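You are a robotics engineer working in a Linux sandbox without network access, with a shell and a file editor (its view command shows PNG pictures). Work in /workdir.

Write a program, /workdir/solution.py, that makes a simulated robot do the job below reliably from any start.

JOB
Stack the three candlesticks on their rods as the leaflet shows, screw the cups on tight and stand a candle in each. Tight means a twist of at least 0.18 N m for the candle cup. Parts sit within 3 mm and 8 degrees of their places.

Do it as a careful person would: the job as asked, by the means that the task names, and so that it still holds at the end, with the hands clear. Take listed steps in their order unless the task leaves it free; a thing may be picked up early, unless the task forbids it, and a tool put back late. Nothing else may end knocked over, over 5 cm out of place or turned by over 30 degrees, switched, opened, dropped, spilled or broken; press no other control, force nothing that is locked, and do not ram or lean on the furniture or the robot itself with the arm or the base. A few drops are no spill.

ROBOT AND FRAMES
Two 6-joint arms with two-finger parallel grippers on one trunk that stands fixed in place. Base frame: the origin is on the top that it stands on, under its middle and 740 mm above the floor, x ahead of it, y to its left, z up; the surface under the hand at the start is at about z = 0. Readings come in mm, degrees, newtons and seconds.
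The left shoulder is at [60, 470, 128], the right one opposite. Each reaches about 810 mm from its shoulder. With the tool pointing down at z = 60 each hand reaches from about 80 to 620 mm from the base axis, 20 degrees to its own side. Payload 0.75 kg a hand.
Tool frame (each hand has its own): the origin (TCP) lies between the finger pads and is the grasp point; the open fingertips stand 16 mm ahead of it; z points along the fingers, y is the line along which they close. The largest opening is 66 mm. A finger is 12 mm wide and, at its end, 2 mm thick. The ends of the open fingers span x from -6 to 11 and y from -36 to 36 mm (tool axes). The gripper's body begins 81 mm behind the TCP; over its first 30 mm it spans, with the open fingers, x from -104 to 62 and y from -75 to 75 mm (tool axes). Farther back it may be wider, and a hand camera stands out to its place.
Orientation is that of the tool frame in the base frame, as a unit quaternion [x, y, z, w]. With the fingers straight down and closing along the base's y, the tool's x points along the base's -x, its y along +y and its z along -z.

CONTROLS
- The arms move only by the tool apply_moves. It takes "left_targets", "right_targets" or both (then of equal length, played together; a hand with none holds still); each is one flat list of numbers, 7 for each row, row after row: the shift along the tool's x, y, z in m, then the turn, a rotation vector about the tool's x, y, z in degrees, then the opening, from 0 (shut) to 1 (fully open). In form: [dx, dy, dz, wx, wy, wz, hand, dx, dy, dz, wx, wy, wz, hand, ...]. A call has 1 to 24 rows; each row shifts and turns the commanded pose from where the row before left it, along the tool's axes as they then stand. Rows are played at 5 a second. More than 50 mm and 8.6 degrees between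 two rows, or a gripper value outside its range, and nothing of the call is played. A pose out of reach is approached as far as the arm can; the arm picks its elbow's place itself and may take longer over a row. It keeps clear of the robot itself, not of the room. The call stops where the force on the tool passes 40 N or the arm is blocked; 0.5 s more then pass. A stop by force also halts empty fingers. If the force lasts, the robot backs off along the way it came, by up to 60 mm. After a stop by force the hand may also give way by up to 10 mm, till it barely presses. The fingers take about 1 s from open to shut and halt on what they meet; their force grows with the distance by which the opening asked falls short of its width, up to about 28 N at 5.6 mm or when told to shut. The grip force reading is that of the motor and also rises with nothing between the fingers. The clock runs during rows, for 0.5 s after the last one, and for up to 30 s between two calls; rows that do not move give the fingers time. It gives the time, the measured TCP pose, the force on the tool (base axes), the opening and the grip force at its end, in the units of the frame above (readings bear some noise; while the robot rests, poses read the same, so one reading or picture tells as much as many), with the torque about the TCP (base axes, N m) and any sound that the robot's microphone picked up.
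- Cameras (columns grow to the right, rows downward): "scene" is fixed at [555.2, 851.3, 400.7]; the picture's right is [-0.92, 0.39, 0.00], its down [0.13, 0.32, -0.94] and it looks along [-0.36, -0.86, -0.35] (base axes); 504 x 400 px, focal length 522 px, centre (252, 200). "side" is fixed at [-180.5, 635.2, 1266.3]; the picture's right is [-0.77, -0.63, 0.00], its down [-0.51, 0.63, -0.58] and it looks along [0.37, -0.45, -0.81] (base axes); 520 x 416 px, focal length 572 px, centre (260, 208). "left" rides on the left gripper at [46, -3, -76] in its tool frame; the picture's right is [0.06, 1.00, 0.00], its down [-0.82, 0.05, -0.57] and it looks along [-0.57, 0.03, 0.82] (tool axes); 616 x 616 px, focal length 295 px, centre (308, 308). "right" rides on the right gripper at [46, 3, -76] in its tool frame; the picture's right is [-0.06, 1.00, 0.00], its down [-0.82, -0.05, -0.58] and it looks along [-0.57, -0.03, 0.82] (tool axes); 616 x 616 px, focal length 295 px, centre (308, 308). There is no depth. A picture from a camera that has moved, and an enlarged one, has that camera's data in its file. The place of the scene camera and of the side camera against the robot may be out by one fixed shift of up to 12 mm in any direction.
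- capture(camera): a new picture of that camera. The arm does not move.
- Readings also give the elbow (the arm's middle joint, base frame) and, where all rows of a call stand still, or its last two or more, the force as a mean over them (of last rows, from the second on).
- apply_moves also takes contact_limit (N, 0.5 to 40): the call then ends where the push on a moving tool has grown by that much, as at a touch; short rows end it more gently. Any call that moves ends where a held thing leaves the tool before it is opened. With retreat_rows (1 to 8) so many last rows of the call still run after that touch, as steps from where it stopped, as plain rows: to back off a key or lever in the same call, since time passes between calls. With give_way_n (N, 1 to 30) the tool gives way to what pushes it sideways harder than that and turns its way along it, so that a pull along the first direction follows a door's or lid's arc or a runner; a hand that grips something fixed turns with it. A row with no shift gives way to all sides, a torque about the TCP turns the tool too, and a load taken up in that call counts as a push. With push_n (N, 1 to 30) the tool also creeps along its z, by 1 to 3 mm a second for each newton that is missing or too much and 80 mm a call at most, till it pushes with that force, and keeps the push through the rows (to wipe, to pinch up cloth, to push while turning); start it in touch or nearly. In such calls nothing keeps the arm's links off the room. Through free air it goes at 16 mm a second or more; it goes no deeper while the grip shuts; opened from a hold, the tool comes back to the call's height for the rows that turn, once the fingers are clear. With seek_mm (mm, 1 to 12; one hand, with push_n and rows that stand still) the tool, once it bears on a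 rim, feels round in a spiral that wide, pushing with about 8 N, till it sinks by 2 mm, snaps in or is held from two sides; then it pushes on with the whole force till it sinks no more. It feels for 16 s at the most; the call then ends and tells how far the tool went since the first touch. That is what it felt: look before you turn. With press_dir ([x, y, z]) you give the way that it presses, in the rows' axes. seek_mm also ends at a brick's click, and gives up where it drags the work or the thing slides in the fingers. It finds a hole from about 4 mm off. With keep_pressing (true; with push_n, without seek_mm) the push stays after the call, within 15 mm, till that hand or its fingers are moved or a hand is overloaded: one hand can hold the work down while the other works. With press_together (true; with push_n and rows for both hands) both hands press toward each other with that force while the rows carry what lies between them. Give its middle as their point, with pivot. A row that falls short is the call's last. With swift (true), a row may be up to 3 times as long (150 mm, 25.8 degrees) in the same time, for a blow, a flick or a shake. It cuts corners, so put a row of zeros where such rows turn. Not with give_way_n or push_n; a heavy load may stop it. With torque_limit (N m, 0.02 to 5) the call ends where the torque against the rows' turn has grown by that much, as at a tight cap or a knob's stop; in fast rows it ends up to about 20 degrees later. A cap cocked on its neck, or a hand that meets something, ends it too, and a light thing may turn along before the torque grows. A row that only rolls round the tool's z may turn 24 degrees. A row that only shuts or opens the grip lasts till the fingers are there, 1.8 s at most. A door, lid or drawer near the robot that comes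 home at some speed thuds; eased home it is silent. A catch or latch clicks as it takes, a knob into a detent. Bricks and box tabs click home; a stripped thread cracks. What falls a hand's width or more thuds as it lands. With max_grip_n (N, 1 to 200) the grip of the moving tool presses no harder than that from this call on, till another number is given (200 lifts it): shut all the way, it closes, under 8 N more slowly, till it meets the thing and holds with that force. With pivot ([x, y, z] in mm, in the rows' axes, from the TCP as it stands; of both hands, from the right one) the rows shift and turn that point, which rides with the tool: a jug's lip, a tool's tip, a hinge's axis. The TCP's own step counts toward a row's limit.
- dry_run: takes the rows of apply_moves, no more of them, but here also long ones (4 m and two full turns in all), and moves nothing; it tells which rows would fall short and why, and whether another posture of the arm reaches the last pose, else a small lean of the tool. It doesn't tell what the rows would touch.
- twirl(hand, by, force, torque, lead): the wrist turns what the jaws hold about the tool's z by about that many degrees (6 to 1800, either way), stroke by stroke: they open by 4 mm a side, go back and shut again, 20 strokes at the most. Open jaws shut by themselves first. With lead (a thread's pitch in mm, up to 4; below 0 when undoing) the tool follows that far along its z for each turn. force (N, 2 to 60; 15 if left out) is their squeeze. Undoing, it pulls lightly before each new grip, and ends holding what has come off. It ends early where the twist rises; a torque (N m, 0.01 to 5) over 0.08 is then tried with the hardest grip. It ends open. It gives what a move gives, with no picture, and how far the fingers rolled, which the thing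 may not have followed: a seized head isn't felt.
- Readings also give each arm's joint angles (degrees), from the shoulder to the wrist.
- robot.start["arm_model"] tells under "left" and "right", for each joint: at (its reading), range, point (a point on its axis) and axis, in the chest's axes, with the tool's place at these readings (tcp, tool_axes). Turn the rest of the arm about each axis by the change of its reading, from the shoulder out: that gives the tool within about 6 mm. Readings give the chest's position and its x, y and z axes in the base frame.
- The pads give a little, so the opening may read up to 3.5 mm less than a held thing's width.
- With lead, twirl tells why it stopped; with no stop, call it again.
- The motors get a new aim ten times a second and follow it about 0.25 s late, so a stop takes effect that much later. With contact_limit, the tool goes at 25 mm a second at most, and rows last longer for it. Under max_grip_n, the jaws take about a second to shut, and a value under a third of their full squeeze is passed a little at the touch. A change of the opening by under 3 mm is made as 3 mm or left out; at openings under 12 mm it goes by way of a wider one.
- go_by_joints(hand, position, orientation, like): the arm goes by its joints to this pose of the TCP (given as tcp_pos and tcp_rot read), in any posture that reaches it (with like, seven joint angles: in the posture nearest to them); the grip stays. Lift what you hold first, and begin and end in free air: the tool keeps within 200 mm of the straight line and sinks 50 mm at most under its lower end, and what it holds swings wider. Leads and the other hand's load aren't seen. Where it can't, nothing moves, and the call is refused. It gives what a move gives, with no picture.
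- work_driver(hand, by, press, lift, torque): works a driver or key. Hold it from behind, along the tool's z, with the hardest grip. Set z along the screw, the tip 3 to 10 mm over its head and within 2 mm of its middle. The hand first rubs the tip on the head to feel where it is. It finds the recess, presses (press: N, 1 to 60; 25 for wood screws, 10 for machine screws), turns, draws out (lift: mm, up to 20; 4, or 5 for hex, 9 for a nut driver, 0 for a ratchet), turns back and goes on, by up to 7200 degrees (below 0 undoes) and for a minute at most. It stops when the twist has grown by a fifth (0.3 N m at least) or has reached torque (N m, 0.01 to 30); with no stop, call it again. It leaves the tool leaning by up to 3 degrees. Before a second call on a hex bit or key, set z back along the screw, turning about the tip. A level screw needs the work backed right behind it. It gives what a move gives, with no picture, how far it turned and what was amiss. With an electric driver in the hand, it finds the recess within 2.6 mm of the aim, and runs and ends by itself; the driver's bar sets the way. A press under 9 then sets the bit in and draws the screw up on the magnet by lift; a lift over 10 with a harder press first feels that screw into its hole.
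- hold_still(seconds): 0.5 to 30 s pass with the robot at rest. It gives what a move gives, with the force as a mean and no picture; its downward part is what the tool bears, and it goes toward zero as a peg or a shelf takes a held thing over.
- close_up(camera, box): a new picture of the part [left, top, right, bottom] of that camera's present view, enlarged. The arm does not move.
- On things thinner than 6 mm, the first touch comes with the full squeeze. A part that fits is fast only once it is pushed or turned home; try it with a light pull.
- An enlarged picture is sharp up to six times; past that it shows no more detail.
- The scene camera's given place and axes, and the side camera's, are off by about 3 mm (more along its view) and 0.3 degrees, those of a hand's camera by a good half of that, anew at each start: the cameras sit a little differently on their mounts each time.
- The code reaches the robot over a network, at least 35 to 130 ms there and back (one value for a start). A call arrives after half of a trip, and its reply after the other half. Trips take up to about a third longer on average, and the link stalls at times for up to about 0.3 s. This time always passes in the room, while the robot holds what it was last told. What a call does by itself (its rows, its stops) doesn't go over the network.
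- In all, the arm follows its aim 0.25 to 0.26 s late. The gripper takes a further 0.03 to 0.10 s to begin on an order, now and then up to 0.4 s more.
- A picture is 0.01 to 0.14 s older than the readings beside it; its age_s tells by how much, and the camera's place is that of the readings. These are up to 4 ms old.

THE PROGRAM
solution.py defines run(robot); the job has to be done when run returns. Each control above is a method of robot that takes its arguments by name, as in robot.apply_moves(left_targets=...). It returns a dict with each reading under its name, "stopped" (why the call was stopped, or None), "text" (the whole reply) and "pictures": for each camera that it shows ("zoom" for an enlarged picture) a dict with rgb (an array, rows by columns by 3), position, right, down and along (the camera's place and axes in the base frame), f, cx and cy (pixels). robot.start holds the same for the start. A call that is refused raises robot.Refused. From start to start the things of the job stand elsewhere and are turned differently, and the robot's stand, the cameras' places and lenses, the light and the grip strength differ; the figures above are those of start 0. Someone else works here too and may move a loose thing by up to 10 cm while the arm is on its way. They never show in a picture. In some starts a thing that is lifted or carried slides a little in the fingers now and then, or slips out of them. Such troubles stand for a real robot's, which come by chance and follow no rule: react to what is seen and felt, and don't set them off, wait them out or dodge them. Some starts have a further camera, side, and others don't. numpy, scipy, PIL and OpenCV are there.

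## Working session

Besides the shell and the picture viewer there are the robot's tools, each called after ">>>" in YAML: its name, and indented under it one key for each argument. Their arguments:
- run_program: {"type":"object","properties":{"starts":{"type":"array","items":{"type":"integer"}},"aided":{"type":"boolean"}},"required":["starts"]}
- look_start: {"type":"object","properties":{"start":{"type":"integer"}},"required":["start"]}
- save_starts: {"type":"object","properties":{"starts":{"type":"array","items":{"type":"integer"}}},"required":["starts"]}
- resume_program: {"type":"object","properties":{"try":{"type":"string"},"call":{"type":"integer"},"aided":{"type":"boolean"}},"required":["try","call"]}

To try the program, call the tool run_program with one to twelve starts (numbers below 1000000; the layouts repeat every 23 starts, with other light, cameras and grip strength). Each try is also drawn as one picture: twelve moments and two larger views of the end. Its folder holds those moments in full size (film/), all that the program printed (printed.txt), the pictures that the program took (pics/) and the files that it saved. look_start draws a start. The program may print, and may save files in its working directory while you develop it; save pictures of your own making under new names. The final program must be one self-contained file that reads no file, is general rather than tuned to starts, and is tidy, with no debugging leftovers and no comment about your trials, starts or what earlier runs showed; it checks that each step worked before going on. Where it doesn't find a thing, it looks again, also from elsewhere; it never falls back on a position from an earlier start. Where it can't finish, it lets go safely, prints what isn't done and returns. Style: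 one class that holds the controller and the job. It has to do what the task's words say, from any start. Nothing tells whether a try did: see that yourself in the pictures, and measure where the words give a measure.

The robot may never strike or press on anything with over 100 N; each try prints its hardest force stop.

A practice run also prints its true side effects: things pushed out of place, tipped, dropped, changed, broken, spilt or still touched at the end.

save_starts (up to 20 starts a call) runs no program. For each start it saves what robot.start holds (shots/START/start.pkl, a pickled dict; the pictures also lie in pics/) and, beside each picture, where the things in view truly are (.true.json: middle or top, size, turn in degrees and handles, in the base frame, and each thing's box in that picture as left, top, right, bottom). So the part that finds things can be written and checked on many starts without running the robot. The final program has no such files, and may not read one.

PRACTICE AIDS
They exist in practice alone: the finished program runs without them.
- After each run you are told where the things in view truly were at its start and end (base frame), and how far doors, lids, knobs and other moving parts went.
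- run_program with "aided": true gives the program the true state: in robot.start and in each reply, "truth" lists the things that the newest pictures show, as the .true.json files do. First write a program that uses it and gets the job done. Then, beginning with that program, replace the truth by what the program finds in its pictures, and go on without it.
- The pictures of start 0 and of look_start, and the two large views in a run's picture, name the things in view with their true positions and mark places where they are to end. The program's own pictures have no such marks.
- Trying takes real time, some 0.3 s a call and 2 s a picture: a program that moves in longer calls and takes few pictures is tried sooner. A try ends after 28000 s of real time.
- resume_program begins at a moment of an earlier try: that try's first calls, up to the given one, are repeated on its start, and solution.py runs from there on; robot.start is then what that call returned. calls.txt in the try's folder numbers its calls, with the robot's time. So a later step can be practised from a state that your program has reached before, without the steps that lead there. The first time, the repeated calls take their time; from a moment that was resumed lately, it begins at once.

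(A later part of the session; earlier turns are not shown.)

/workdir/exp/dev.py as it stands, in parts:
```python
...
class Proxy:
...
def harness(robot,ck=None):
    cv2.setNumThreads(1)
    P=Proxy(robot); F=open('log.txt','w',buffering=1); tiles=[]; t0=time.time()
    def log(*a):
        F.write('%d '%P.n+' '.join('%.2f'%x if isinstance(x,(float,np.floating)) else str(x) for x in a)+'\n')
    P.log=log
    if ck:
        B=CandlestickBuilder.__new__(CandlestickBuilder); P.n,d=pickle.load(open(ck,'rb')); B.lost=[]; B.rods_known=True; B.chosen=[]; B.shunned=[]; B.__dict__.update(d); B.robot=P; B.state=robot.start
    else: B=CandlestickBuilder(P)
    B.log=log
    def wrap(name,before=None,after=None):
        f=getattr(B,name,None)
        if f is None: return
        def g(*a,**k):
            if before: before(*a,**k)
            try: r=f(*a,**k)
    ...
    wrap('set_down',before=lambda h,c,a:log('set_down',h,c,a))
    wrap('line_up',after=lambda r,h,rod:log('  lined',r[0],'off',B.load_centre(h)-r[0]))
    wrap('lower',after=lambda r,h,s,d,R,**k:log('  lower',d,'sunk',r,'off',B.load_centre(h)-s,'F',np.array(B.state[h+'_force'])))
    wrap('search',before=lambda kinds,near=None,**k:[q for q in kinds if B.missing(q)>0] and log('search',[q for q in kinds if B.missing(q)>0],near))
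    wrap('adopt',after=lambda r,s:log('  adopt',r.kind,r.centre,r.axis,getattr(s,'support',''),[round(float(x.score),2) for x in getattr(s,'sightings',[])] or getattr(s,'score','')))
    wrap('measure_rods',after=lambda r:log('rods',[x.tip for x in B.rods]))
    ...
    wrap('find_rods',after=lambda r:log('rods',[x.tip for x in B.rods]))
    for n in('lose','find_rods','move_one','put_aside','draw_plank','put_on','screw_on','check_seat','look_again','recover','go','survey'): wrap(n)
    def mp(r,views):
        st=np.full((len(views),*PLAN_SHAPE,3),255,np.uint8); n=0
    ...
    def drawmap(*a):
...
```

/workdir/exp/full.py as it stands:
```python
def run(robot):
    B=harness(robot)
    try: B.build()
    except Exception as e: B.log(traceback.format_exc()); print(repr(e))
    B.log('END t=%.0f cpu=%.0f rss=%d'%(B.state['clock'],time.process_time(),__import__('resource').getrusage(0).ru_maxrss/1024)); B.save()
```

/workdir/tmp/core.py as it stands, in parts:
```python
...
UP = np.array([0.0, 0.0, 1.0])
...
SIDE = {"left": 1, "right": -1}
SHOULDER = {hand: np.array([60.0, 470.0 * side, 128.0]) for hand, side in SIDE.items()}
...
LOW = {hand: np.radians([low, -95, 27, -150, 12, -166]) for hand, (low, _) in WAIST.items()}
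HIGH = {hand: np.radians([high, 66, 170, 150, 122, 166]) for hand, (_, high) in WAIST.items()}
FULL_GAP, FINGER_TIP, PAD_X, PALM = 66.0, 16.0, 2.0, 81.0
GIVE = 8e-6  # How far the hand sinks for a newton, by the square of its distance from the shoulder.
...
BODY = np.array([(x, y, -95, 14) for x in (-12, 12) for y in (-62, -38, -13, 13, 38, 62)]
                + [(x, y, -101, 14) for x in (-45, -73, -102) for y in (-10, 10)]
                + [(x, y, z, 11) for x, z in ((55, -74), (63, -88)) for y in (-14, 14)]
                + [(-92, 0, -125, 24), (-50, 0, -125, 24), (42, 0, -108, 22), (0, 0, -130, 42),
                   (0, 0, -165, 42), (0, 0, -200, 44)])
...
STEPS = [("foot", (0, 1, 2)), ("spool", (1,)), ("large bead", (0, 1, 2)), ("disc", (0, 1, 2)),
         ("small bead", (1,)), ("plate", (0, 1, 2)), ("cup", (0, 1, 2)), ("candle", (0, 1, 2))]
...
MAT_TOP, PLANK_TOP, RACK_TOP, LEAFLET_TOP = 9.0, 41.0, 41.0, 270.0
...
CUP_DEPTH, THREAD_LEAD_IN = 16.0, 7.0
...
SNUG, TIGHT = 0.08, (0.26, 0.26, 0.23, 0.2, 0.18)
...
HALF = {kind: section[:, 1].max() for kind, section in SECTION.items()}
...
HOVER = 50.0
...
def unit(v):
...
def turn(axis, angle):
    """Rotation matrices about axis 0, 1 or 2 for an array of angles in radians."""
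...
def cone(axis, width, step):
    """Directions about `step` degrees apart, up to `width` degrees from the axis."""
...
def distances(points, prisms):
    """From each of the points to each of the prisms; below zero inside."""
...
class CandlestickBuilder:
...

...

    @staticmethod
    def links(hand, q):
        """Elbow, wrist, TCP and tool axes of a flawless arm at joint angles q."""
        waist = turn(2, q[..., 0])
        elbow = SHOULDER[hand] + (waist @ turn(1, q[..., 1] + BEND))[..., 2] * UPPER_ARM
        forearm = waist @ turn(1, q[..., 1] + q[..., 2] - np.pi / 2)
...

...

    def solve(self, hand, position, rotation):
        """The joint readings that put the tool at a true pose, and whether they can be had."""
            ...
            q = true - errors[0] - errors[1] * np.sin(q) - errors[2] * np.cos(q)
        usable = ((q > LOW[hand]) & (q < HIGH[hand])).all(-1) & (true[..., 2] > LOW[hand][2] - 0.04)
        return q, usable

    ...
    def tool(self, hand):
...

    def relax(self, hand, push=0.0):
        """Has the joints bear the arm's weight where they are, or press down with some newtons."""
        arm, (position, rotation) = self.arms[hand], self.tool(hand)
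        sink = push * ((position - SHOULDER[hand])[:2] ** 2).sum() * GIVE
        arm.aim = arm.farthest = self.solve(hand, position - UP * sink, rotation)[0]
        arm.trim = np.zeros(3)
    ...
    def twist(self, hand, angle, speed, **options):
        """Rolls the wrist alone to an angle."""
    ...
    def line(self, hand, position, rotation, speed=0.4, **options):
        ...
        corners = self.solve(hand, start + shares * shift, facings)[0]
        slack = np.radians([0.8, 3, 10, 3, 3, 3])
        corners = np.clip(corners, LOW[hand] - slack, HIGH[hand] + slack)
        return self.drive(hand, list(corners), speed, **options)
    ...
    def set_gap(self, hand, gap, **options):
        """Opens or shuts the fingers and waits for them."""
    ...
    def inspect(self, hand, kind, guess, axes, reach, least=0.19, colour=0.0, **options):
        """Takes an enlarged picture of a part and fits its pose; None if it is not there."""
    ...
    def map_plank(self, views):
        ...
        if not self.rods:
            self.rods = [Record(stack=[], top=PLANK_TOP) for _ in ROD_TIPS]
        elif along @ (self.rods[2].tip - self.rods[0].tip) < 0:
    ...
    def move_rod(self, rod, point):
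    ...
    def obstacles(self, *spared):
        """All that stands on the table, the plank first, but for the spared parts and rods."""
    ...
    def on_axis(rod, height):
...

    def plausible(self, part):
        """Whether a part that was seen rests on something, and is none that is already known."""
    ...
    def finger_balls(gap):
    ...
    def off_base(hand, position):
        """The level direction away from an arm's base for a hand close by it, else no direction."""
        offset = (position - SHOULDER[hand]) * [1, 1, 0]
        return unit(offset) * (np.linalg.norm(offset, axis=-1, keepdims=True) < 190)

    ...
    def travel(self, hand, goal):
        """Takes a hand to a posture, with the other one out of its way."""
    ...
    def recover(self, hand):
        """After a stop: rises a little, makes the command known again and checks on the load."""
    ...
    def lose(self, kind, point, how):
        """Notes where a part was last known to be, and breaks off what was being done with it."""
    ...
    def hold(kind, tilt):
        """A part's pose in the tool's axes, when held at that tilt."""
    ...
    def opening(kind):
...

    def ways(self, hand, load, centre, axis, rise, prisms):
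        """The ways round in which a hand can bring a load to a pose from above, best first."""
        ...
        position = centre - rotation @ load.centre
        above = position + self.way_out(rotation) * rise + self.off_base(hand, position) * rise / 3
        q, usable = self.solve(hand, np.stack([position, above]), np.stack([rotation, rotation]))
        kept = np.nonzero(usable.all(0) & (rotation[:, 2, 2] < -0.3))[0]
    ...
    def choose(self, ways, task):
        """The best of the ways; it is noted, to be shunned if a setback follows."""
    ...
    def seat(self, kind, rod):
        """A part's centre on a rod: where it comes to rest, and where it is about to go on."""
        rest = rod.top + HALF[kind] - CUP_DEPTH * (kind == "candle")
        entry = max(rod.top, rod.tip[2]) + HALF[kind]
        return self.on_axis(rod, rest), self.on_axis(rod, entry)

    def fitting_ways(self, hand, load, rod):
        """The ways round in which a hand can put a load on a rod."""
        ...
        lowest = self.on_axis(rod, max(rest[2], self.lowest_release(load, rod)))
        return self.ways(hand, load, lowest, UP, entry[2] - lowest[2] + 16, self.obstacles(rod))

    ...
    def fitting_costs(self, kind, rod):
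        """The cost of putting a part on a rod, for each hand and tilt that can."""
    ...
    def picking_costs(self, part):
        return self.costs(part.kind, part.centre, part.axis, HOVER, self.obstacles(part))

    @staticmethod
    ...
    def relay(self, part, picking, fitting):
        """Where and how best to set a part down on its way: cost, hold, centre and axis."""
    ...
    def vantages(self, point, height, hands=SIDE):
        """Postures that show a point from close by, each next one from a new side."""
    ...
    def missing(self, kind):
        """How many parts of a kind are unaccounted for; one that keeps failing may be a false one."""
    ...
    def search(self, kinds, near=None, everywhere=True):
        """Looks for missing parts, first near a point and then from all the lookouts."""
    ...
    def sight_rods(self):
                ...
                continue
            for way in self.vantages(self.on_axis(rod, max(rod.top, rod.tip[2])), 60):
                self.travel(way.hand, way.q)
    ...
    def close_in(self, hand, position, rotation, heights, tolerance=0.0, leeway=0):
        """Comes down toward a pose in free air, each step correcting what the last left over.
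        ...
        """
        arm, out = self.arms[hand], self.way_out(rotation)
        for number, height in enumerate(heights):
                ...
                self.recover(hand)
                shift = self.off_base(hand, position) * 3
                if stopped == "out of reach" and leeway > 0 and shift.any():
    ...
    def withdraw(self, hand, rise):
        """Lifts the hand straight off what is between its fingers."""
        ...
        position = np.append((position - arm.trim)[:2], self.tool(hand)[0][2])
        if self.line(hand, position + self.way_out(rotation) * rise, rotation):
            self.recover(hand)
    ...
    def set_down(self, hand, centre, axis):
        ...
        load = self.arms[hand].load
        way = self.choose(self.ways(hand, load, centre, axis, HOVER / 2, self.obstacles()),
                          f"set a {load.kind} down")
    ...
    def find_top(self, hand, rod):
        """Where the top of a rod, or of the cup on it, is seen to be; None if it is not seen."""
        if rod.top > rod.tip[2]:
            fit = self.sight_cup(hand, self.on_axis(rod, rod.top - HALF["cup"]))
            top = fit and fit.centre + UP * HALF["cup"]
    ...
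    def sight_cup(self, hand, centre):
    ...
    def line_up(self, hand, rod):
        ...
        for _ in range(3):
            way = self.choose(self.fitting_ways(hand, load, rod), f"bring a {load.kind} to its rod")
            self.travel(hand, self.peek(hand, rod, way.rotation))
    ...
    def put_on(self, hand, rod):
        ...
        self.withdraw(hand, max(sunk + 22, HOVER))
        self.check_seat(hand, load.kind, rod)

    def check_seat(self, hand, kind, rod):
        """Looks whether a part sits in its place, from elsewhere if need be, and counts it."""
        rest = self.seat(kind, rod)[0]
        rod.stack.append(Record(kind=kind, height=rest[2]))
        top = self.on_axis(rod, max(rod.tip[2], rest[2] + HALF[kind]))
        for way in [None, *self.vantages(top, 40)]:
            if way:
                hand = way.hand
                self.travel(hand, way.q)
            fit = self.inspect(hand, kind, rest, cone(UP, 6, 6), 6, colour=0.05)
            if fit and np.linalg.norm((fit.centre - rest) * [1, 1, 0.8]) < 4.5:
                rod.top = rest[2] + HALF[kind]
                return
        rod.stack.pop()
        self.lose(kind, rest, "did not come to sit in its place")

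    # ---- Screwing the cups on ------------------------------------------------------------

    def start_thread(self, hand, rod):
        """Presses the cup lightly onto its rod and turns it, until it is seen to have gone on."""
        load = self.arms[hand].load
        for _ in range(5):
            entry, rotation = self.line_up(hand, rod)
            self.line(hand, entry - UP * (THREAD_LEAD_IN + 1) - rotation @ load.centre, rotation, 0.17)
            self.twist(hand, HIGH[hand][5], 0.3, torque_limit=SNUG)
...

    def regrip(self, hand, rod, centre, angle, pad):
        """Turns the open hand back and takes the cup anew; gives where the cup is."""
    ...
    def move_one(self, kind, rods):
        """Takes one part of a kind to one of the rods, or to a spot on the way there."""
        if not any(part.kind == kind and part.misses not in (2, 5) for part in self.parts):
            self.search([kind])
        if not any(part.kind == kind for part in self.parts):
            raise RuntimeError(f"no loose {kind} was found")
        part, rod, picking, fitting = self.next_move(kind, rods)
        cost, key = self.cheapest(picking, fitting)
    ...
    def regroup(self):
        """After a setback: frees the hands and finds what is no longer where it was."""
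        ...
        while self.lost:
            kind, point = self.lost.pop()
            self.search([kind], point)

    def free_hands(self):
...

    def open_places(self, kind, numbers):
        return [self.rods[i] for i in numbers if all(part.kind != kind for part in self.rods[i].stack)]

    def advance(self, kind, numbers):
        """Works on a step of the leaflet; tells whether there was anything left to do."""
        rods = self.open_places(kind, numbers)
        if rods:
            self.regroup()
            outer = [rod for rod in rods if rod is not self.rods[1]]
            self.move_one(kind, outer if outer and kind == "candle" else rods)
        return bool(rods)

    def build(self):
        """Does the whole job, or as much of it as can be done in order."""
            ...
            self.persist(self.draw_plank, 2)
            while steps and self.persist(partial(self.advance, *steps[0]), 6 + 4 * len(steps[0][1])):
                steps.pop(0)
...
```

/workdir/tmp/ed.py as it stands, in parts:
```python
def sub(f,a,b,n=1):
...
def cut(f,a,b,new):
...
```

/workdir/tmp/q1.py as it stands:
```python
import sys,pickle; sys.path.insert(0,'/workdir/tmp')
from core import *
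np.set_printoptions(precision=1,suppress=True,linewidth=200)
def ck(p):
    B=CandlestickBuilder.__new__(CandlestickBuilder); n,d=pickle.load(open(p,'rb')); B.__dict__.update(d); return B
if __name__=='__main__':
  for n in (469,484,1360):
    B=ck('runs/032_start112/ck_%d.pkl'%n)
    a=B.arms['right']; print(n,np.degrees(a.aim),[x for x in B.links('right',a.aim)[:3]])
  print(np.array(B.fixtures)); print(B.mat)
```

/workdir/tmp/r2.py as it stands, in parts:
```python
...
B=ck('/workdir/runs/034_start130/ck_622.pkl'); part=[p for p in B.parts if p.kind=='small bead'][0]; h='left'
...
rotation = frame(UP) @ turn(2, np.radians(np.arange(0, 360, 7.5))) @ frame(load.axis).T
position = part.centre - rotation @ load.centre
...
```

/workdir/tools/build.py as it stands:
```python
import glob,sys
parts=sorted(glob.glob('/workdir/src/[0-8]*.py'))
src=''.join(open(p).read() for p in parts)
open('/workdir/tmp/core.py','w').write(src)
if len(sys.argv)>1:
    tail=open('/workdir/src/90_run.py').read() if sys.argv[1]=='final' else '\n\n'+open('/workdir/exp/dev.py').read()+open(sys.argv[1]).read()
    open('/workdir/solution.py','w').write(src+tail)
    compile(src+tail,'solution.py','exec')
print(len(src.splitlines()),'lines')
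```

```bash
cd /workdir && cat >> tmp/r2.py <<'E'
print(B.mat)
i=np.argmin(rotation[:,0,2]); p,R=position[i],rotation[i]; print(p,R)
balls=np.vstack([B.finger_balls(42),BODY]); pts=p+balls[:,:3]@R.T
g=np.minimum(distances(pts,B.mat)[:,0],pts[:,2])-balls[:,3]
for k in np.argsort(g)[:6]: print(balls[k],pts[k],g[k])
E
python3 tmp/r2.py | tail -11
```

```text
39 [ True  True] [ 0.8 18.7] [-2.8 42.9] own [ 2.6 18.7] worst [ 60. 470.  22. 105.   0.   0.]
[351.3 -16.2   9.    0.  450.  175.   -1.6   0. ]
[194.1 449.9  15.9] [[-0.8 -0.  -0.6]
 [-0.   1.  -0. ]
 [ 0.6  0.  -0.8]]
[ -2.7 -22.5  14.    1.5] [187.7 427.3   3.4] -7.086849689483643
[  7.2 -22.5  14.    1.5] [180.1 427.1   9.8] -0.7232522964477539
[ -4. -25.   0.   4.] [197.7 425.   13.3] 0.30214881896972656
[-2.7 22.5 14.   1.5] [186.6 472.3   3.4] 1.9131502949813957
[-102.  -10. -101.   14.] [337.3 443.2  27.7] 6.926546096801758
[  8. -25.   0.   4.] [188.5 424.8  21. ] 8.015600204467773
```

```bash
cd /workdir && for r in 117 118 119 122 124 125 129 131; do echo == $r; grep -E "SETBACK|STOP|SHORT|DRAG|END|search|GOMISS|CLOSEMISS|TEXT|REFUSED|REJ" runs/034_start$r/log.txt | grep -v "torque grew" | cut -c1-140| sed 's/  */ /g' | head -40; done
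```

```text
== 117
332 inspect foot REJECTED sc 0.04 col 0.00 at [443.1 -88.9 24.3] d [-1.5 6.4 3.3] tilt 1.1
333 inspect foot REJECTED sc 0.06 col 0.00 at [430.1 -83.7 32.4] d [-14.5 11.6 11.4] tilt 33.7
333 SETBACK lose a foot was not where it had been
333 search ['foot'] [444.6 -95.3 21. ]
832 inspect rod REJECTED sc 0.05 col 1.00 at [ 316.4 -158.4 130.8] d [2.9 5.6 0.8] tilt 0.0
950 inspect cup REJECTED sc 0.09 col 0.69 at [316.8 29. 154.1] d [ 2.6 -7.4 18.1] tilt 0.0
993 END t=1430 cpu=103 rss=240
== 118
438 SETBACK line_up there is no way to bring a large bead to its rod
454 SETBACK line_up there is no way to bring a large bead to its rod
470 SETBACK line_up there is no way to bring a large bead to its rod
486 SETBACK line_up there is no way to bring a large bead to its rod
1022 END t=1558 cpu=104 rss=238
== 119
295 DRAG [140. -44. 130.] [47.6 27.5 0. ] [ 187.6 -16.5 272.6 -69.2 357.5 -121.9]
310 inspect rod REJECTED sc 0.19 col 1.00 at [187.4 -15.7 135.9] d [-0.2 0.8 5.9] tilt 0.0
316 DRAG [178.4 -19. 130. ] [8.7 5. 0. ] [ 187. -14. 272.7 -65.5 358.5 -117. ]
331 inspect rod REJECTED sc 0.23 col 1.00 at [187.2 -15.5 134.3] d [ 0.2 -1.5 4.3] tilt 0.0
337 DRAG [178.4 -17.6 130. ] [7.1 7.1 0. ] [ 185.5 -10.6 270.6 -63. 355.8 -115.3]
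382 inspect foot REJECTED sc 0.17 col 0.77 at [265.2 -63.9 54.3] d [ 1.6 -0.8 1.3] tilt 1.1
393 STOP apply_moves stopped in row 6 (left hand): the held thing left the tool
396 SETBACK lose a foot slipped out of the left hand
396 search ['foot'] [302.3 166.6 94.1]
641 STOP apply_moves stopped in row 6 (left hand): the held thing left the tool
644 SETBACK lose a plate slipped out of the left hand
644 search ['plate'] [394.8 3.6 186.3]
691 inspect plate REJECTED sc 0.04 col 0.02 at [ 527.8 -182.1 34.2] d [ 1.8 9.2 11.4] tilt 45.3
692 inspect plate REJECTED sc 0.10 col 0.00 at [ 509.9 -173.4 29.1] d [-16.1 17.9 6.4] tilt 28.7
692 SETBACK lose a plate was not where it had been
692 search ['plate'] [ 526. -191.3 22.7]
1060 END t=1576 cpu=105 rss=241
== 122
374 SHORT ar as the arm can: row 2 (row 2: the arm would meet the robot's body; short by 4.0 mm and 0.0 degrees)
380 CLOSEMISS [3.4 2.4 0.1]
402 inspect large bead REJECTED sc 0.07 col 0.69 at [524.1 180.2 26. ] d [11.2 -5.1 1. ] tilt 34.0
403 inspect large bead REJECTED sc 0.19 col 0.67 at [526.5 183.7 31.4] d [13.6 -1.6 6.4] tilt 53.4
403 SETBACK lose a large bead was not where it had been
403 search ['large bead'] [512.9 185.2 25. ]
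1009 END t=1508 cpu=104 rss=253
== 124
376 inspect foot REJECTED sc 0.03 col 0.06 at [437.5 -81.5 14.4] d [-6.9 -8.9 -6.5] tilt 5.6
377 inspect foot REJECTED sc 0.04 col 0.00 at [437.6 -72.3 23.6] d [-6.8 0.3 2.7] tilt 2.4
377 SETBACK lose a foot was not where it had been
377 search ['foot'] [444.4 -72.5 20.9]
999 END t=1423 cpu=111 rss=245
== 125
352 inspect foot REJECTED sc 0.02 col 0.34 at [ 212.7 -134.4 38.5] d [ 5.9 -8.5 17.9] tilt 11.4
353 inspect foot REJECTED sc 0.10 col 0.60 at [ 223.5 -142.9 6.5] d [ 16.7 -16.9 -14.1] tilt 20.5
353 SETBACK lose a foot was not where it had been
353 search ['foot'] [ 206.9 -126. 20.6]
394 GOMISS [-0.7 -1.4 11.4]
955 END t=1386 cpu=103 rss=240
== 129
318 DRAG [ 319. -116.7 130. ] [ -7.5 -13. 0. ] [ 317.9 70.2 314.7 -29.8 311.5 -129.7]
371 inspect foot REJECTED sc 0.03 col 0.00 at [228.2 52.3 34.3] d [ 1.4 -7.7 13.3] tilt 6.8
372 inspect foot REJECTED sc 0.06 col 0.00 at [229.1 34. 32.3] d [ 2.3 -26.1 11.3] tilt 36.7
372 SETBACK lose a foot was not where it had been
372 search ['foot'] [226.8 60. 21. ]
682 STOP apply_moves stopped in row 5 (right hand): the held thing left the tool
685 SETBACK lose a plate slipped out of the right hand
685 search ['plate'] [434.3 -76.4 182.2]
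921 inspect rod REJECTED sc 0.09 col 1.00 at [ 318.9 -134.6 146.5] d [ 4.7 -1.6 16.5] tilt 0.0
922 inspect rod REJECTED sc 0.15 col 1.00 at [ 308. -144.7 109.5] d [ -6.2 -11.7 -20.5] tilt 0.0
922 SETBACK line_up a rod was not where it had been
933 inspect cup REJECTED sc 0.04 col 0.14 at [323.2 74.3 131.5] d [ 4.9 6.2 -4.5] tilt 0.0
934 inspect cup REJECTED sc 0.12 col 0.34 at [331.8 71.8 138.2] d [13.6 3.7 2.2] tilt 0.0
936 inspect cup REJECTED sc 0.04 col 0.00 at [321.2 75.4 144.8] d [3. 7.3 8.8] tilt 0.0
937 inspect cup REJECTED sc 0.04 col 0.00 at [321.7 63.4 153. ] d [ 3.5 -4.7 17. ] tilt 0.0
941 inspect cup REJECTED sc 0.02 col 0.01 at [323.3 61.1 144.9] d [ 5.1 -6.9 8.9] tilt 0.0
942 inspect cup REJECTED sc 0.03 col 0.02 at [323.8 58.5 151. ] d [ 5.6 -9.5 15. ] tilt 0.0
1194 END t=1808 cpu=118 rss=249
== 131
967 END t=1424 cpu=101 rss=242
```

```bash
cd /workdir && grep -E "MOVE|pick|set_down|load|SETB|lower" runs/034_start118/log.txt | awk '/MOVE large/{c=1} /MOVE disc/{c=0} c' | cut -c1-140| sed 's/  */ /g'
```

```text
385 MOVE large bead t=479 real=665 cpu=89
385 pick left large bead [312.1 309. 24.9] [0. 0. 1.] tilt 20
394 load [1.6 0.1 4.1] t 19.6 y -0.2
396 load [1.6 0.1 4.2] t 19.9 y -0.3
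404 lower 64.50 sunk 65.69 off [ 0.8 -0.2 -65.7] F [-0.2 -3.5 5.1]
407 MOVE large bead t=513 real=705 cpu=89
407 pick right large bead [ 318.9 -186.9 24.8] [0. 0. 1.] tilt 20
416 load [ 3. -0.1 5.1] t 20.5 y 0.2
418 load [ 3. -0. 5.1] t 20.5 y 0.2
426 lower 64.50 sunk 64.51 off [ 0.3 0. -64.5] F [ 4.3 -0.2 8.4]
429 MOVE large bead t=550 real=742 cpu=90
429 pick left large bead [507.2 198.2 25. ] [0. 0. 1.] tilt 30
438 load [3.1 0.1 5. ] t 29.9 y -0.1
438 SETBACK line_up there is no way to bring a large bead to its rod
438 set_down left [460. 140. 25.] [0. 0. 1.]
440 load [3.2 0.1 5. ] t 30.2 y -0.1
446 MOVE large bead t=577 real=764 cpu=90
446 pick left large bead [460.8 138.3 25.2] [0. 0. 1.] tilt 30
454 load [2.6 0.1 5.3] t 29.9 y 0.3
454 SETBACK line_up there is no way to bring a large bead to its rod
454 set_down left [460. 140. 25.] [0. 0. 1.]
456 load [2.6 0.1 5.3] t 29.9 y 0.4
462 MOVE large bead t=597 real=784 cpu=91
462 pick left large bead [460.4 139. 24.6] [0. 0. 1.] tilt 30
470 load [2.9 0.1 5.3] t 29.8 y 0.1
470 SETBACK line_up there is no way to bring a large bead to its rod
470 set_down left [410. 180. 25.] [0. 0. 1.]
472 load [2.8 0.1 5.3] t 29.9 y 0.0
478 MOVE large bead t=618 real=807 cpu=91
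478 pick left large bead [410.1 179.1 24. ] [0. 0. 1.] tilt 30
486 load [1.6 0.1 5.5] t 29.7 y -0.2
486 SETBACK line_up there is no way to bring a large bead to its rod
486 set_down left [410. 180. 25.] [0. 0. 1.]
489 load [1.6 0.1 5.6] t 29.6 y -0.1
495 MOVE large bead t=644 real=835 cpu=92
495 pick left large bead [410.6 179.3 25.8] [0. 0. 1.] tilt 30
503 load [3.3 0.2 5.1] t 30.3 y -0.3
505 load [3.3 0.1 5.2] t 30.3 y -0.2
515 lower 85.50 sunk 84.90 off [ 0.1 -0.1 -84.9] F [ 2.1 -2. 4.4]
```

```bash
cd /workdir && cat > tmp/r3.py <<'E'
import sys; sys.path.insert(0,'/workdir/tmp')
from q1 import *
B=ck('/workdir/runs/034_start118/ck_429.pkl'); h='left'; kind='large bead'
print([r.tip for r in B.rods],[len(r.stack) for r in B.rods])
rod=B.open_places(kind,(0,1,2))[0]
print(B.fitting_costs(kind,rod)); part=[p for p in B.parts if p.kind==kind][0]; print(B.picking_costs(part))
for dz in (0,-1,-2):
  load=B.hold(kind,30); load.centre=load.centre+[0,0,dz]
  ws=B.fitting_ways(h,load,rod); print(dz,[(round(w.cost),np.degrees(w.q),np.degrees(w.above)) for w in ws[:3]])
print(B.relay(part,B.picking_costs(part),B.fitting_costs(kind,rod)))
E
python3 tmp/r3.py; grep -E "DRAG|rods" runs/034_start119/log.txt | cut -c1-170
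```

```text
[array([453.8, -99.8, 130. ]), array([352.9, -97.6, 185. ]), array([252. , -95.4, 130. ])] [2, 2, 2]
{('left', 30): np.float64(4.289504817713376), ('right', 0): np.float64(1.9328017809912144), ('right', 10): np.float64(0.8134733723607299), ('right', 20): np.float64(0.7313488519883954), ('right', 30): np.float64(1.7252027651101067)}
{('left', 0): np.float64(0.64266946343438), ('left', 10): np.float64(0.5090983923265775), ('left', 20): np.float64(0.6828837257366057), ('left', 30): np.float64(1.281269732568869), ('left', 40): np.float64(2.3398715584486287), ('left', 50): np.float64(3.148673677334499), ('left', 60): np.float64(6.593535499572694), ('left', -15): np.float64(1.243155619591247), ('left', -40): np.float64(2.057228760452511)}
0 [(3, array([-62.4,  39.9,  54.7,  -1.7,  57. ,  -0.2]), array([-62.4,  43.9,  27.7,  -1.3,  79.9,  -1.3])), (4, array([-63.8,  39.9,  54.6,   3.6,  57.1, -11.1]), array([-63.8,  43.9,  27.6,   3.2,  79.9,  -9.9]))]
-1 [(3, array([-62.4,  40. ,  54.5,  -1.7,  57. ,  -0.2]), array([-62.4,  44. ,  27.6,  -1.3,  79.8,  -1.3])), (4, array([-63.8,  40.1,  54.5,   3.6,  57. , -11.1]), array([-63.8,  44.1,  27.5,   3.2,  79.9,  -9.9]))]
-2 [(4, array([-62.4,  40.2,  54.4,  -1.7,  57. ,  -0.2]), array([-62.4,  44.2,  27.5,  -1.3,  79.8,  -1.3])), (4, array([-63.8,  40.2,  54.4,   3.6,  57. , -11.1]), array([-63.8,  44.2,  27.4,   3.2,  79.8,  -9.9]))]
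(np.float64(4.4323747495965105), ('left', 10), array([300.,  30.,  25.]), array([0., 0., 1.]))
295 rods [array([140., -44., 130.]), array([233.5, -78.2, 185. ]), array([ 328.4, -113.1,  130. ])]
295 DRAG [140. -44. 130.] [47.6 27.5  0. ] [ 187.6  -16.5  272.6  -69.2  357.5 -121.9]
316 rods [array([178.4, -19. , 130. ]), array([265.6, -67.2, 185. ]), array([ 354. , -116.6,  130. ])]
316 DRAG [178.4 -19.  130. ] [8.7 5.  0. ] [ 187.   -14.   272.7  -65.5  358.5 -117. ]
337 rods [array([178.4, -17.6, 130. ]), array([265.6, -66.5, 185. ]), array([ 353.5, -116.1,  130. ])]
337 DRAG [178.4 -17.6 130. ] [7.1 7.1 0. ] [ 185.5  -10.6  270.6  -63.   355.8 -115.3]
357 rods [array([177.8, -12.7, 130. ]), array([264.4, -62.6, 185. ]), array([ 351.7, -113.4,  130. ])]
```

```bash
cd /workdir && rm -rf tmp/src_ctx6 && cp -r src tmp/src_ctx6 && cat tmp/ed.py && cat > tmp/x1.py <<'E'
import sys; sys.path.insert(0,'/workdir/tmp')
from ed import *
# slack on joint limits
sub('10','''FULL_GAP, FINGER_TIP''','''SLACK = np.radians([0.8, 3, 10, 3, 3, 3])  # How far a move may pass the limits that plans keep to.
FULL_GAP, FINGER_TIP''')
sub('20','''    def solve(self, hand, position, rotation):''','''    def solve(self, hand, position, rotation, slack=0.0):''')
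sub('20','''        usable = ((q > LOW[hand]) & (q < HIGH[hand])).all(-1) & (true[..., 2] > LOW[hand][2] - 0.04)
        return q, usable''','''        low, high = LOW[hand] - slack * SLACK, HIGH[hand] + slack * SLACK
        return q, ((q > low) & (q < high)).all(-1) & (true[..., 2] > low[2] - 0.04)''')
sub('25','''        slack = np.radians([0.8, 3, 10, 3, 3, 3])
        corners = np.clip(corners, LOW[hand] - slack, HIGH[hand] + slack)''','''        corners = np.clip(corners, LOW[hand] - SLACK, HIGH[hand] + SLACK)''')
sub('25','''    def relax(self, hand, push=0.0):
        """Has the joints bear the arm's weight where they are, or press down with some newtons."""''','''    def relax(self, hand, push=0.0, shift=0.0):
        """Has the joints bear the arm's weight where they are, or at a shift from there.

        With a push, they also press down with about that many newtons.
        """''')
sub('25','position - UP * sink, rotation)[0]','position + shift - UP * sink, rotation)[0]')
# slanted way out near the base
cut('50','''    @staticmethod
    def way_out(rotation):''','''    @staticmethod
    def carrying(''','''    def way_out(self, hand, position, rotation):
        """The direction in which open fingers leave a part: up, and away from a base close by."""
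        out, closing = UP + 0.8 * self.off_base(hand, position), rotation[..., 1]
        return unit(out - closing * (out * closing).sum(-1, keepdims=True))

''')
sub('50','def ways(self, hand, load, centre, axis, rise, prisms):','def ways(self, hand, load, centre, axis, rise, prisms, slack=0.0):')
sub('50','''        above = position + self.way_out(rotation) * rise + self.off_base(hand, position) * rise / 3
        q, usable = self.solve(hand, np.stack([position, above]), np.stack([rotation, rotation]))''','''        above = position + self.way_out(hand, position, rotation) * rise
        q, usable = self.solve(hand, np.stack([position, above]), np.stack([rotation] * 2), slack)''')
sub('50','def fitting_ways(self, hand, load, rod):','def fitting_ways(self, hand, load, rod, slack=0.0):')
sub('50','entry[2] - lowest[2] + 16, self.obstacles(rod))','entry[2] - lowest[2] + 16, self.obstacles(rod), slack)')
sub('50','''        rest = rod.top + HALF[kind] - CUP_DEPTH * (kind == "candle")
        entry = max(rod.top, rod.tip[2]) + HALF[kind]''','''        rest = self.stack_top(rod) + HALF[kind] - CUP_DEPTH * (kind == "candle")
        entry = max(self.stack_top(rod), rod.tip[2]) + HALF[kind]''')
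sub('45','Record(stack=[], top=PLANK_TOP)','Record(stack=[])')
sub('45','''    def plausible(self, part):''','''    @staticmethod
    def stack_top(rod):
        return max((part.height + HALF[part.kind] for part in rod.stack), default=PLANK_TOP)

    def plausible(self, part):''')
sub('55','max(rod.top, rod.tip[2])), 60)','max(self.stack_top(rod), rod.tip[2])), 60)')
sub('60','arm, out = self.arms[hand], self.way_out(rotation)','arm, out = self.arms[hand], self.way_out(hand, position, rotation)')
sub('60','position + self.way_out(rotation) * rise, rotation)','position + self.way_out(hand, position, rotation) * rise, rotation)')
sub('60','part.axis, HOVER, self.obstacles(part))\n            way','part.axis, HOVER, self.obstacles(part), 0.5)\n            way')
sub('60','HOVER / 2, self.obstacles()),','HOVER / 2, self.obstacles(), 0.5),')
sub('60','''            way = self.choose(self.fitting_ways(hand, load, rod), f"bring a {load.kind} to its rod")''','''            ways = self.fitting_ways(hand, load, rod, 0.7)
            way = self.choose(ways, f"bring a {load.kind} to its rod")''')
sub('60','''        if rod.top > rod.tip[2]:
            fit = self.sight_cup(hand, self.on_axis(rod, rod.top - HALF["cup"]))''','''        if self.stack_top(rod) > rod.tip[2]:
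            fit = self.sight_cup(hand, self.on_axis(rod, rod.stack[-1].height))''')
cut('60','''        self.check_seat(hand, load.kind, rod)
''','''    # ---- Screwing the cups on''','''        self.check_seat(hand, load.kind, rod)

    def sits(self, kind, rod, hand=None):
        """Looks whether a part sits in its place, from elsewhere if need be, and counts it."""
        rest = self.seat(kind, rod)[0]
        rod.stack.append(Record(kind=kind, height=rest[2], loose=False))
        top = self.on_axis(rod, max(rod.tip[2], self.stack_top(rod)))
        try:
            for way in [None] * bool(hand) + self.vantages(top, 40):
                if way:
                    hand = way.hand
                    self.travel(hand, way.q)
                fit = self.inspect(hand, kind, rest, cone(UP, 6, 6), 6, colour=0.05)
                scale = [1, 1, 0.5 if kind == "cup" else 0.8]
                if fit and np.linalg.norm((fit.centre - rest) * scale) < 4.5:
                    return True
        except RuntimeError as setback:
            print(f"Setback: {setback}.")
        rod.stack.pop()
        return False

    def check_seat(self, hand, kind, rod):
        if not self.sits(kind, rod, hand):
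            self.lose(kind, rod.tip, "did not come to sit in its place")

''')
open(glob.glob('/workdir/src/60*')[0],'a').write('@@END')
cut('60','''    def regrip(self''','@@END','''    def regrip(self, hand, rod, angle, pad):
        """Turns the open hand back and takes the cup anew; gives where the cup is."""
        centre = self.on_axis(rod, rod.stack[-1].height)
        self.twist(hand, angle, 0.95)
        fit = self.sight_cup(hand, centre)
        if not fit:
            self.withdraw(hand, HOVER)
            fit = self.sight_cup(hand, centre)
        if not fit:
            rod.stack.pop()
            self.rods_known = False
            self.lose("cup", centre, "came off its rod")
        self.move_rod(rod, fit.centre)
        rod.stack[-1].height = fit.centre[2]
        grip = self.hold("cup", 0)
        grip.centre[0] = pad
        position, rotation = self.carrying(grip, fit.centre, UP, self.tool(hand)[1])
        self.close_in(hand, position, rotation, (1, 0.5, 0, 0, 0), 0.6)
        self.set_gap(hand, 0)
        return fit.centre

    def stroke(self, hand, by, speed, torque, drift):
        """Turns the cup on and lets go of it; tells whether the twist grew to that torque.

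        Meanwhile the hand presses down and against the plank's drift, to keep the plank in place.
        """
        self.relax(hand, 7, -np.clip(drift, -6, 6) * [1, 1, 0])
        goal = min(self.arms[hand].aim[5] + np.radians(by), HIGH[hand][5])
        stopped = self.twist(hand, goal, speed, torque_limit=torque)
        if stopped and torque > SNUG:
            self.twist(hand, self.arms[hand].aim[5] + np.radians(6), speed, torque_limit=1.0)
        self.relax(hand)
        self.set_gap(hand, self.opening("cup"))
        if stopped:
            self.recover(hand)
        return "torque" in (stopped or "")

    def tighten(self, hand, rod):
        """Runs a cup that is on its rod down to the plate, slowly at the end, and tightens it."""
        start, torques = self.on_axis(rod, rod.stack[-1].start), list(TIGHT)
        for _ in range(14):
            drift = self.regrip(hand, rod, LOW[hand][5] + 0.05, 0) - start
            if not self.stroke(hand, 360, 0.4 if drift[2] > -1.8 else 0.22, SNUG, drift):
                continue
            drift = self.regrip(hand, rod, -0.5, PAD_X) - start
            if drift[2] > -2.5:
                self.set_gap(hand, self.opening("cup"))
                continue
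            if self.stroke(hand, 45, 0.12, torques[0], drift):
                break
            torques = torques[1:] or torques
        else:
            print("Not done: a cup did not come tight.")
        self.withdraw(hand, HOVER)
        rod.stack.pop()
        self.check_seat(hand, "cup", rod)

    def screw_on(self, hand, rod):
        height = self.start_thread(hand, rod)[2]
        rod.stack.append(Record(kind="cup", height=height, start=height, loose=True))
        self.tighten(hand, rod)

    def screw_on_again(self, rod):
        """Comes back to a cup that is on its rod but not yet tight."""
        grip, centre = self.hold("cup", 0), self.on_axis(rod, rod.stack[-1].height)
        ways = [way for hand in SIDE
                for way in self.ways(hand, grip, centre, UP, 25, self.obstacles(rod), 0.7)]
        way = self.choose(sorted(ways, key=lambda way: way.cost), "come at a cup on its rod")
        self.arms[way.hand].gap = self.opening("cup")
        self.travel(way.hand, way.above)
        self.tighten(way.hand, rod)
''')
sub('60','@@END','')
sub('70','''        if not any(part.kind == kind and part.misses not in (2, 5) for part in self.parts):
            self.search([kind])
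        if not any(part.kind == kind for part in self.parts):
            raise RuntimeError(f"no loose {kind} was found")
''','''        if not any(part.kind == kind and part.misses not in (2, 5) for part in self.parts):
            self.retrieve(kind)
        if not any(part.kind == kind for part in self.parts):
            raise RuntimeError(f"no loose {kind} was found")
''')
sub('70','''            kind, point = self.lost.pop()
            self.search([kind], point)
''','''            self.retrieve(*self.lost.pop())
        for rod in self.rods:
            if any(part.loose for part in rod.stack):
                self.screw_on_again(rod)

    def retrieve(self, kind, near=None):
        """Looks for a missing part on the table, and then on the rods that are due to get one."""
        self.search([kind], near)
        for rod in self.open_places(kind, dict(STEPS)[kind]):
            if self.missing(kind) > 0 and self.sits(kind, rod) and kind == "cup":
                rod.stack[-1].loose, rod.stack[-1].start = True, rod.stack[-1].height + 5
''')
cut('70','''    def open_places(''','''    def build(''','''    def open_places(self, kind, numbers):
        return [self.rods[i] for i in numbers if all(part.kind != kind for part in self.rods[i].stack)]

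    def advance(self, kind, numbers):
        """Works on a step of the leaflet; tells whether there was anything left to do."""
        self.regroup()
        rods = self.open_places(kind, numbers)
        if rods:
            outer = [rod for rod in rods if rod is not self.rods[1]]
            self.move_one(kind, outer if outer and kind == "candle" else rods)
        return bool(rods)

''')
sub('70','6 + 4 * len(steps[0][1])','10 + 4 * len(steps[0][1])')
E
python3 tmp/x1.py && grep -n "rod\.top\|way_out" src/* exp/dev.py
```

```text
def sub(f,a,b,n=1):
    f=f if '/' in f else [x for x in __import__('glob').glob('/workdir/src/'+f+'*.py')][0]
    s=open(f).read(); assert s.count(a)>=1,(f,a); open(f,'w').write(s.replace(a,b) if n==0 else s.replace(a,b,n))
def cut(f,a,b,new):
    f=f if '/' in f else [x for x in __import__('glob').glob('/workdir/src/'+f+'*.py')][0]
    s=open(f).read(); i=s.index(a); j=s.index(b,i) if b else len(s); open(f,'w').write(s[:i]+new+s[j:])Traceback (most recent call last):
  File "/workdir/tmp/x1.py", line 80, in <module>
    open(glob.glob('/workdir/src/60*')[0],'a').write('@@END')
         ^^^^
NameError: name 'glob' is not defined. Did you forget to import 'glob'?
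```

```bash
cd /workdir && rm -rf src && cp -r tmp/src_ctx6 src && sed -i '2s/.*/from ed import *; import glob/' tmp/x1.py && python3 tmp/x1.py && grep -n "rod\.top\|way_out" src/* exp/dev.py | cut -c1-160
```

```text
src/50_plan.py:124:    def way_out(self, hand, position, rotation):
src/50_plan.py:139:        above = position + self.way_out(hand, position, rotation) * rise
src/60_handle.py:13:        arm, out = self.arms[hand], self.way_out(hand, position, rotation)
src/60_handle.py:33:        if self.line(hand, position + self.way_out(hand, position, rotation) * rise, rotation):
exp/dev.py:88:        m=B.tool(h)[0]-p-B.way_out(R)*hs[-1]
```

```bash
cd /workdir && cat > tmp/x2.py <<'E'
import sys; sys.path.insert(0,'/workdir/tmp')
from ed import *
sub('70','''        if not any(part.kind == kind and part.misses not in (2, 5) for part in self.parts):
            self.retrieve(kind)
''','')
sub('70','''        self.regroup()
        rods = self.open_places''','''        if not any(part.kind == kind and part.misses not in (2, 5) for part in self.parts):
            self.lost = self.lost or [(kind, None)]
        self.regroup()
        rods = self.open_places''')
sub('70','def retrieve(self, kind, near=None):','def retrieve(self, kind, near):')
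sub('/workdir/exp/dev.py','B.way_out(R)','B.way_out(h,p,R)')
sub('/workdir/exp/dev.py',"B.robot=P; B.state=robot.start","B.robot=P; B.state=robot.start; [vars(x).setdefault('loose',False) for r in B.rods for x in r.stack]")
sub('/workdir/exp/dev.py',"'survey'): wrap(n)","'survey','tighten'): wrap(n)\n    wrap('screw_on_again',before=lambda r:log('AGAIN',r.tip))")
E
python3 tmp/x2.py; cat > tmp/r4.py <<'E'
import sys; sys.path.insert(0,'/workdir/tmp')
from q1 import *
B=ck('/workdir/runs/034_start130/ck_622.pkl'); B.shunned=[]; part=[p for p in B.parts if p.kind=='small bead'][0]; h='left'
print(B.picking_costs(part))
for tilt in (-15,-40,-50,30,40,50):
    for w in B.ways(h,B.hold('small bead',tilt),part.centre,part.axis,HOVER,B.obstacles(part))[:4]:
        _,_,p,R=B.links(h,w.q); o=p-SHOULDER[h]; az=np.degrees(np.arctan2(o[1],o[0])); Rl=turn(2,-np.radians(az))@R
        print(tilt,'cost %.0f'%w.cost,'r %.1f z %.1f'%(np.hypot(*o[:2]),p[2]),'toolz',Rl[:,2]*100,B.way_out(h,w.position,w.rotation)*100)
E
python3 tools/build.py exp/full.py; python3 tmp/r4.py; python3 tmp/p4.py runs/034_start118 2>&1 | tail -30 | cut -c1-150
```

```text
1919 lines
{('left', 30): np.float64(87.0851363694688), ('left', 40): np.float64(63.851966909053814), ('left', 50): np.float64(106.47196654446448), ('left', -40): np.float64(29.026631985647192)}
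-40 cost 29 r 133.6 z 20.1 toolz [-59.9  29.  -74.6] [ 47.2 -34.5  81.1]
-40 cost 34 r 134.0 z 20.1 toolz [-63.   21.3 -74.6] [ 53.  -29.   79.7]
-40 cost 37 r 133.2 z 20.1 toolz [-55.9  36.2 -74.6] [ 40.3 -38.5  83. ]
-40 cost 43 r 132.7 z 20.1 toolz [-50.9  42.9 -74.6] [ 32.7 -40.7  85.3]
30 cost 87 r 128.8 z 22.9 toolz [-36.2 -38.1 -85.1] [37.4 30.  87.8]
30 cost 109 r 128.7 z 22.9 toolz [-39.5  34.7 -85.1] [ 32.2 -40.1  85.7]
40 cost 64 r 130.1 z 22.7 toolz [-44.3  49.7 -74.6] [ 24.5 -40.2  88.2]
40 cost 77 r 129.9 z 22.8 toolz [-32.2 -58.3 -74.6] [21.2 29.  93.3]
50 cost 106 r 130.7 z 22.2 toolz [-36.5  69.5 -61.9] [  9.9 -33.5  93.7]
Traceback (most recent call last):
  File "/workdir/tmp/p4.py", line 27, in <module>
    f=sorted(glob.glob(f'runs/{d}/ck_*.pkl'),key=lambda f:int(f.split('_')[-1][:-4]))[0]; B=ck(f); print(d,np.degrees(B.mat[6]),B.fixtures[-1][:2]); t
      ~~~~~~~~~~~~~~~~~~~~~~~~~~~~~~~~~~~~~~~~~~~~~~~~~~~~~~~~~~~~~~~~~~~~~~~~~~~~~~~^^^
IndexError: list index out of range
```

```bash
cd /workdir && cat > tmp/x3.py <<'E'
import sys; sys.path.insert(0,'/workdir/tmp')
from ed import *
sub('50','''        """The level direction away from an arm's base for a hand close by it, else no direction."""
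        offset = (position - SHOULDER[hand]) * [1, 1, 0]
        return unit(offset) * (np.linalg.norm(offset, axis=-1, keepdims=True) < 190)''','''        """How far a hand that is close by its arm's base has to draw away from it as it rises."""
        offset = (position - SHOULDER[hand]) * [1, 1, 0]
        return unit(offset) * np.clip((195 - np.linalg.norm(offset, axis=-1, keepdims=True)) / 45, 0, 1.3)''')
sub('50','UP + 0.8 * self.off_base','UP + self.off_base')
sub('60','shift = self.off_base(hand, position) * 3','shift = unit(self.off_base(hand, position)) * 3')
E
python3 tmp/x3.py; python3 tools/build.py exp/full.py; python3 tmp/r4.py | head -4; cat tmp/p4.py | head -30; python3 tmp/p4.py 034_start118 2>&1 | tail -30 | cut -c1-250
```

```text
1919 lines
{('left', 30): np.float64(87.0851363694688), ('left', 40): np.float64(63.851966909053814), ('left', 50): np.float64(106.47196654446448), ('left', -40): np.float64(29.026631985647192)}
-40 cost 29 r 133.6 z 20.1 toolz [-59.9  29.  -74.6] [ 61.4 -44.9  64.9]
-40 cost 34 r 134.0 z 20.1 toolz [-63.   21.3 -74.6] [ 68.1 -37.3  63. ]
-40 cost 37 r 133.2 z 20.1 toolz [-55.9  36.2 -74.6] [ 53.3 -50.9  67.5]
from ld import *
import os
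def ck(f):
    n,d=pickle.load(open(f,'rb')); B=CandlestickBuilder.__new__(CandlestickBuilder); B.chosen=[];B.shunned=[]; B.__dict__.update(d)
    if not any(x[2]==2000 for x in B.fixtures): B.fixtures.append(prism(B.mat[:2] + turn(2, B.mat[6])[:2, 0] * (MAT_SIZE[0] / 2 + WALL_GAP + 200),2000, size=(400, 2000), yaw=B.mat[6]))
    return B
def plan(B,verbose=14):
    o=np.array([r.tip for r in B.rods]); lack=B.shortfall(o)
    if lack>3 and not B.rods[0].stack:
        rod,sh,t=B.plan_drag(o); print('  drag',lack,rod.tip,sh,B.shortfall(t),(t-o)[:,:2].ravel())
        for r,x in zip(B.rods,t): B.move_rod(r,x)
    for kind,nums in STEPS:
        for _ in range(12):
            rods=B.open_places(kind,nums)
            if not rods: break
            outer=[r for r in rods if r is not B.rods[1]]
            part,rod,picking,fitting=B.next_move(kind,outer if outer and kind=='candle' else rods); c,key=B.cheapest(picking,fitting)
            txt='%s %s ax%s -> %s: %.1f %s'%(kind,part.centre.round(),part.axis,rod.tip.round(),c,key); spot=None
            if c>25:
                r=B.relay(part,picking,fitting); txt+=' relay %.1f %s %s %s'%r
                if r[0]+10<c: spot=r[2:]; c=r[0]
            if c>verbose or (spot and (part.axis[2]<.7)): print('   ',txt)
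            if spot: part.centre,part.axis=spot; continue
            B.forget(part); rest=B.seat(kind,rod)[0]; rod.stack.append(Record(kind=kind,height=rest[2])); rod.top=rest[2]+HALF[kind]
if __name__=='__main__':
  for d in sys.argv[1:]:
    f=sorted(glob.glob(f'runs/{d}/ck_*.pkl'),key=lambda f:int(f.split('_')[-1][:-4]))[0]; B=ck(f); print(d,np.degrees(B.mat[6]),B.fixtures[-1][:2]); t=time.process_time(); plan(B,18); print(round(time.process_time()-t))
034_start118 -90.0 [0. 0.]
3
```

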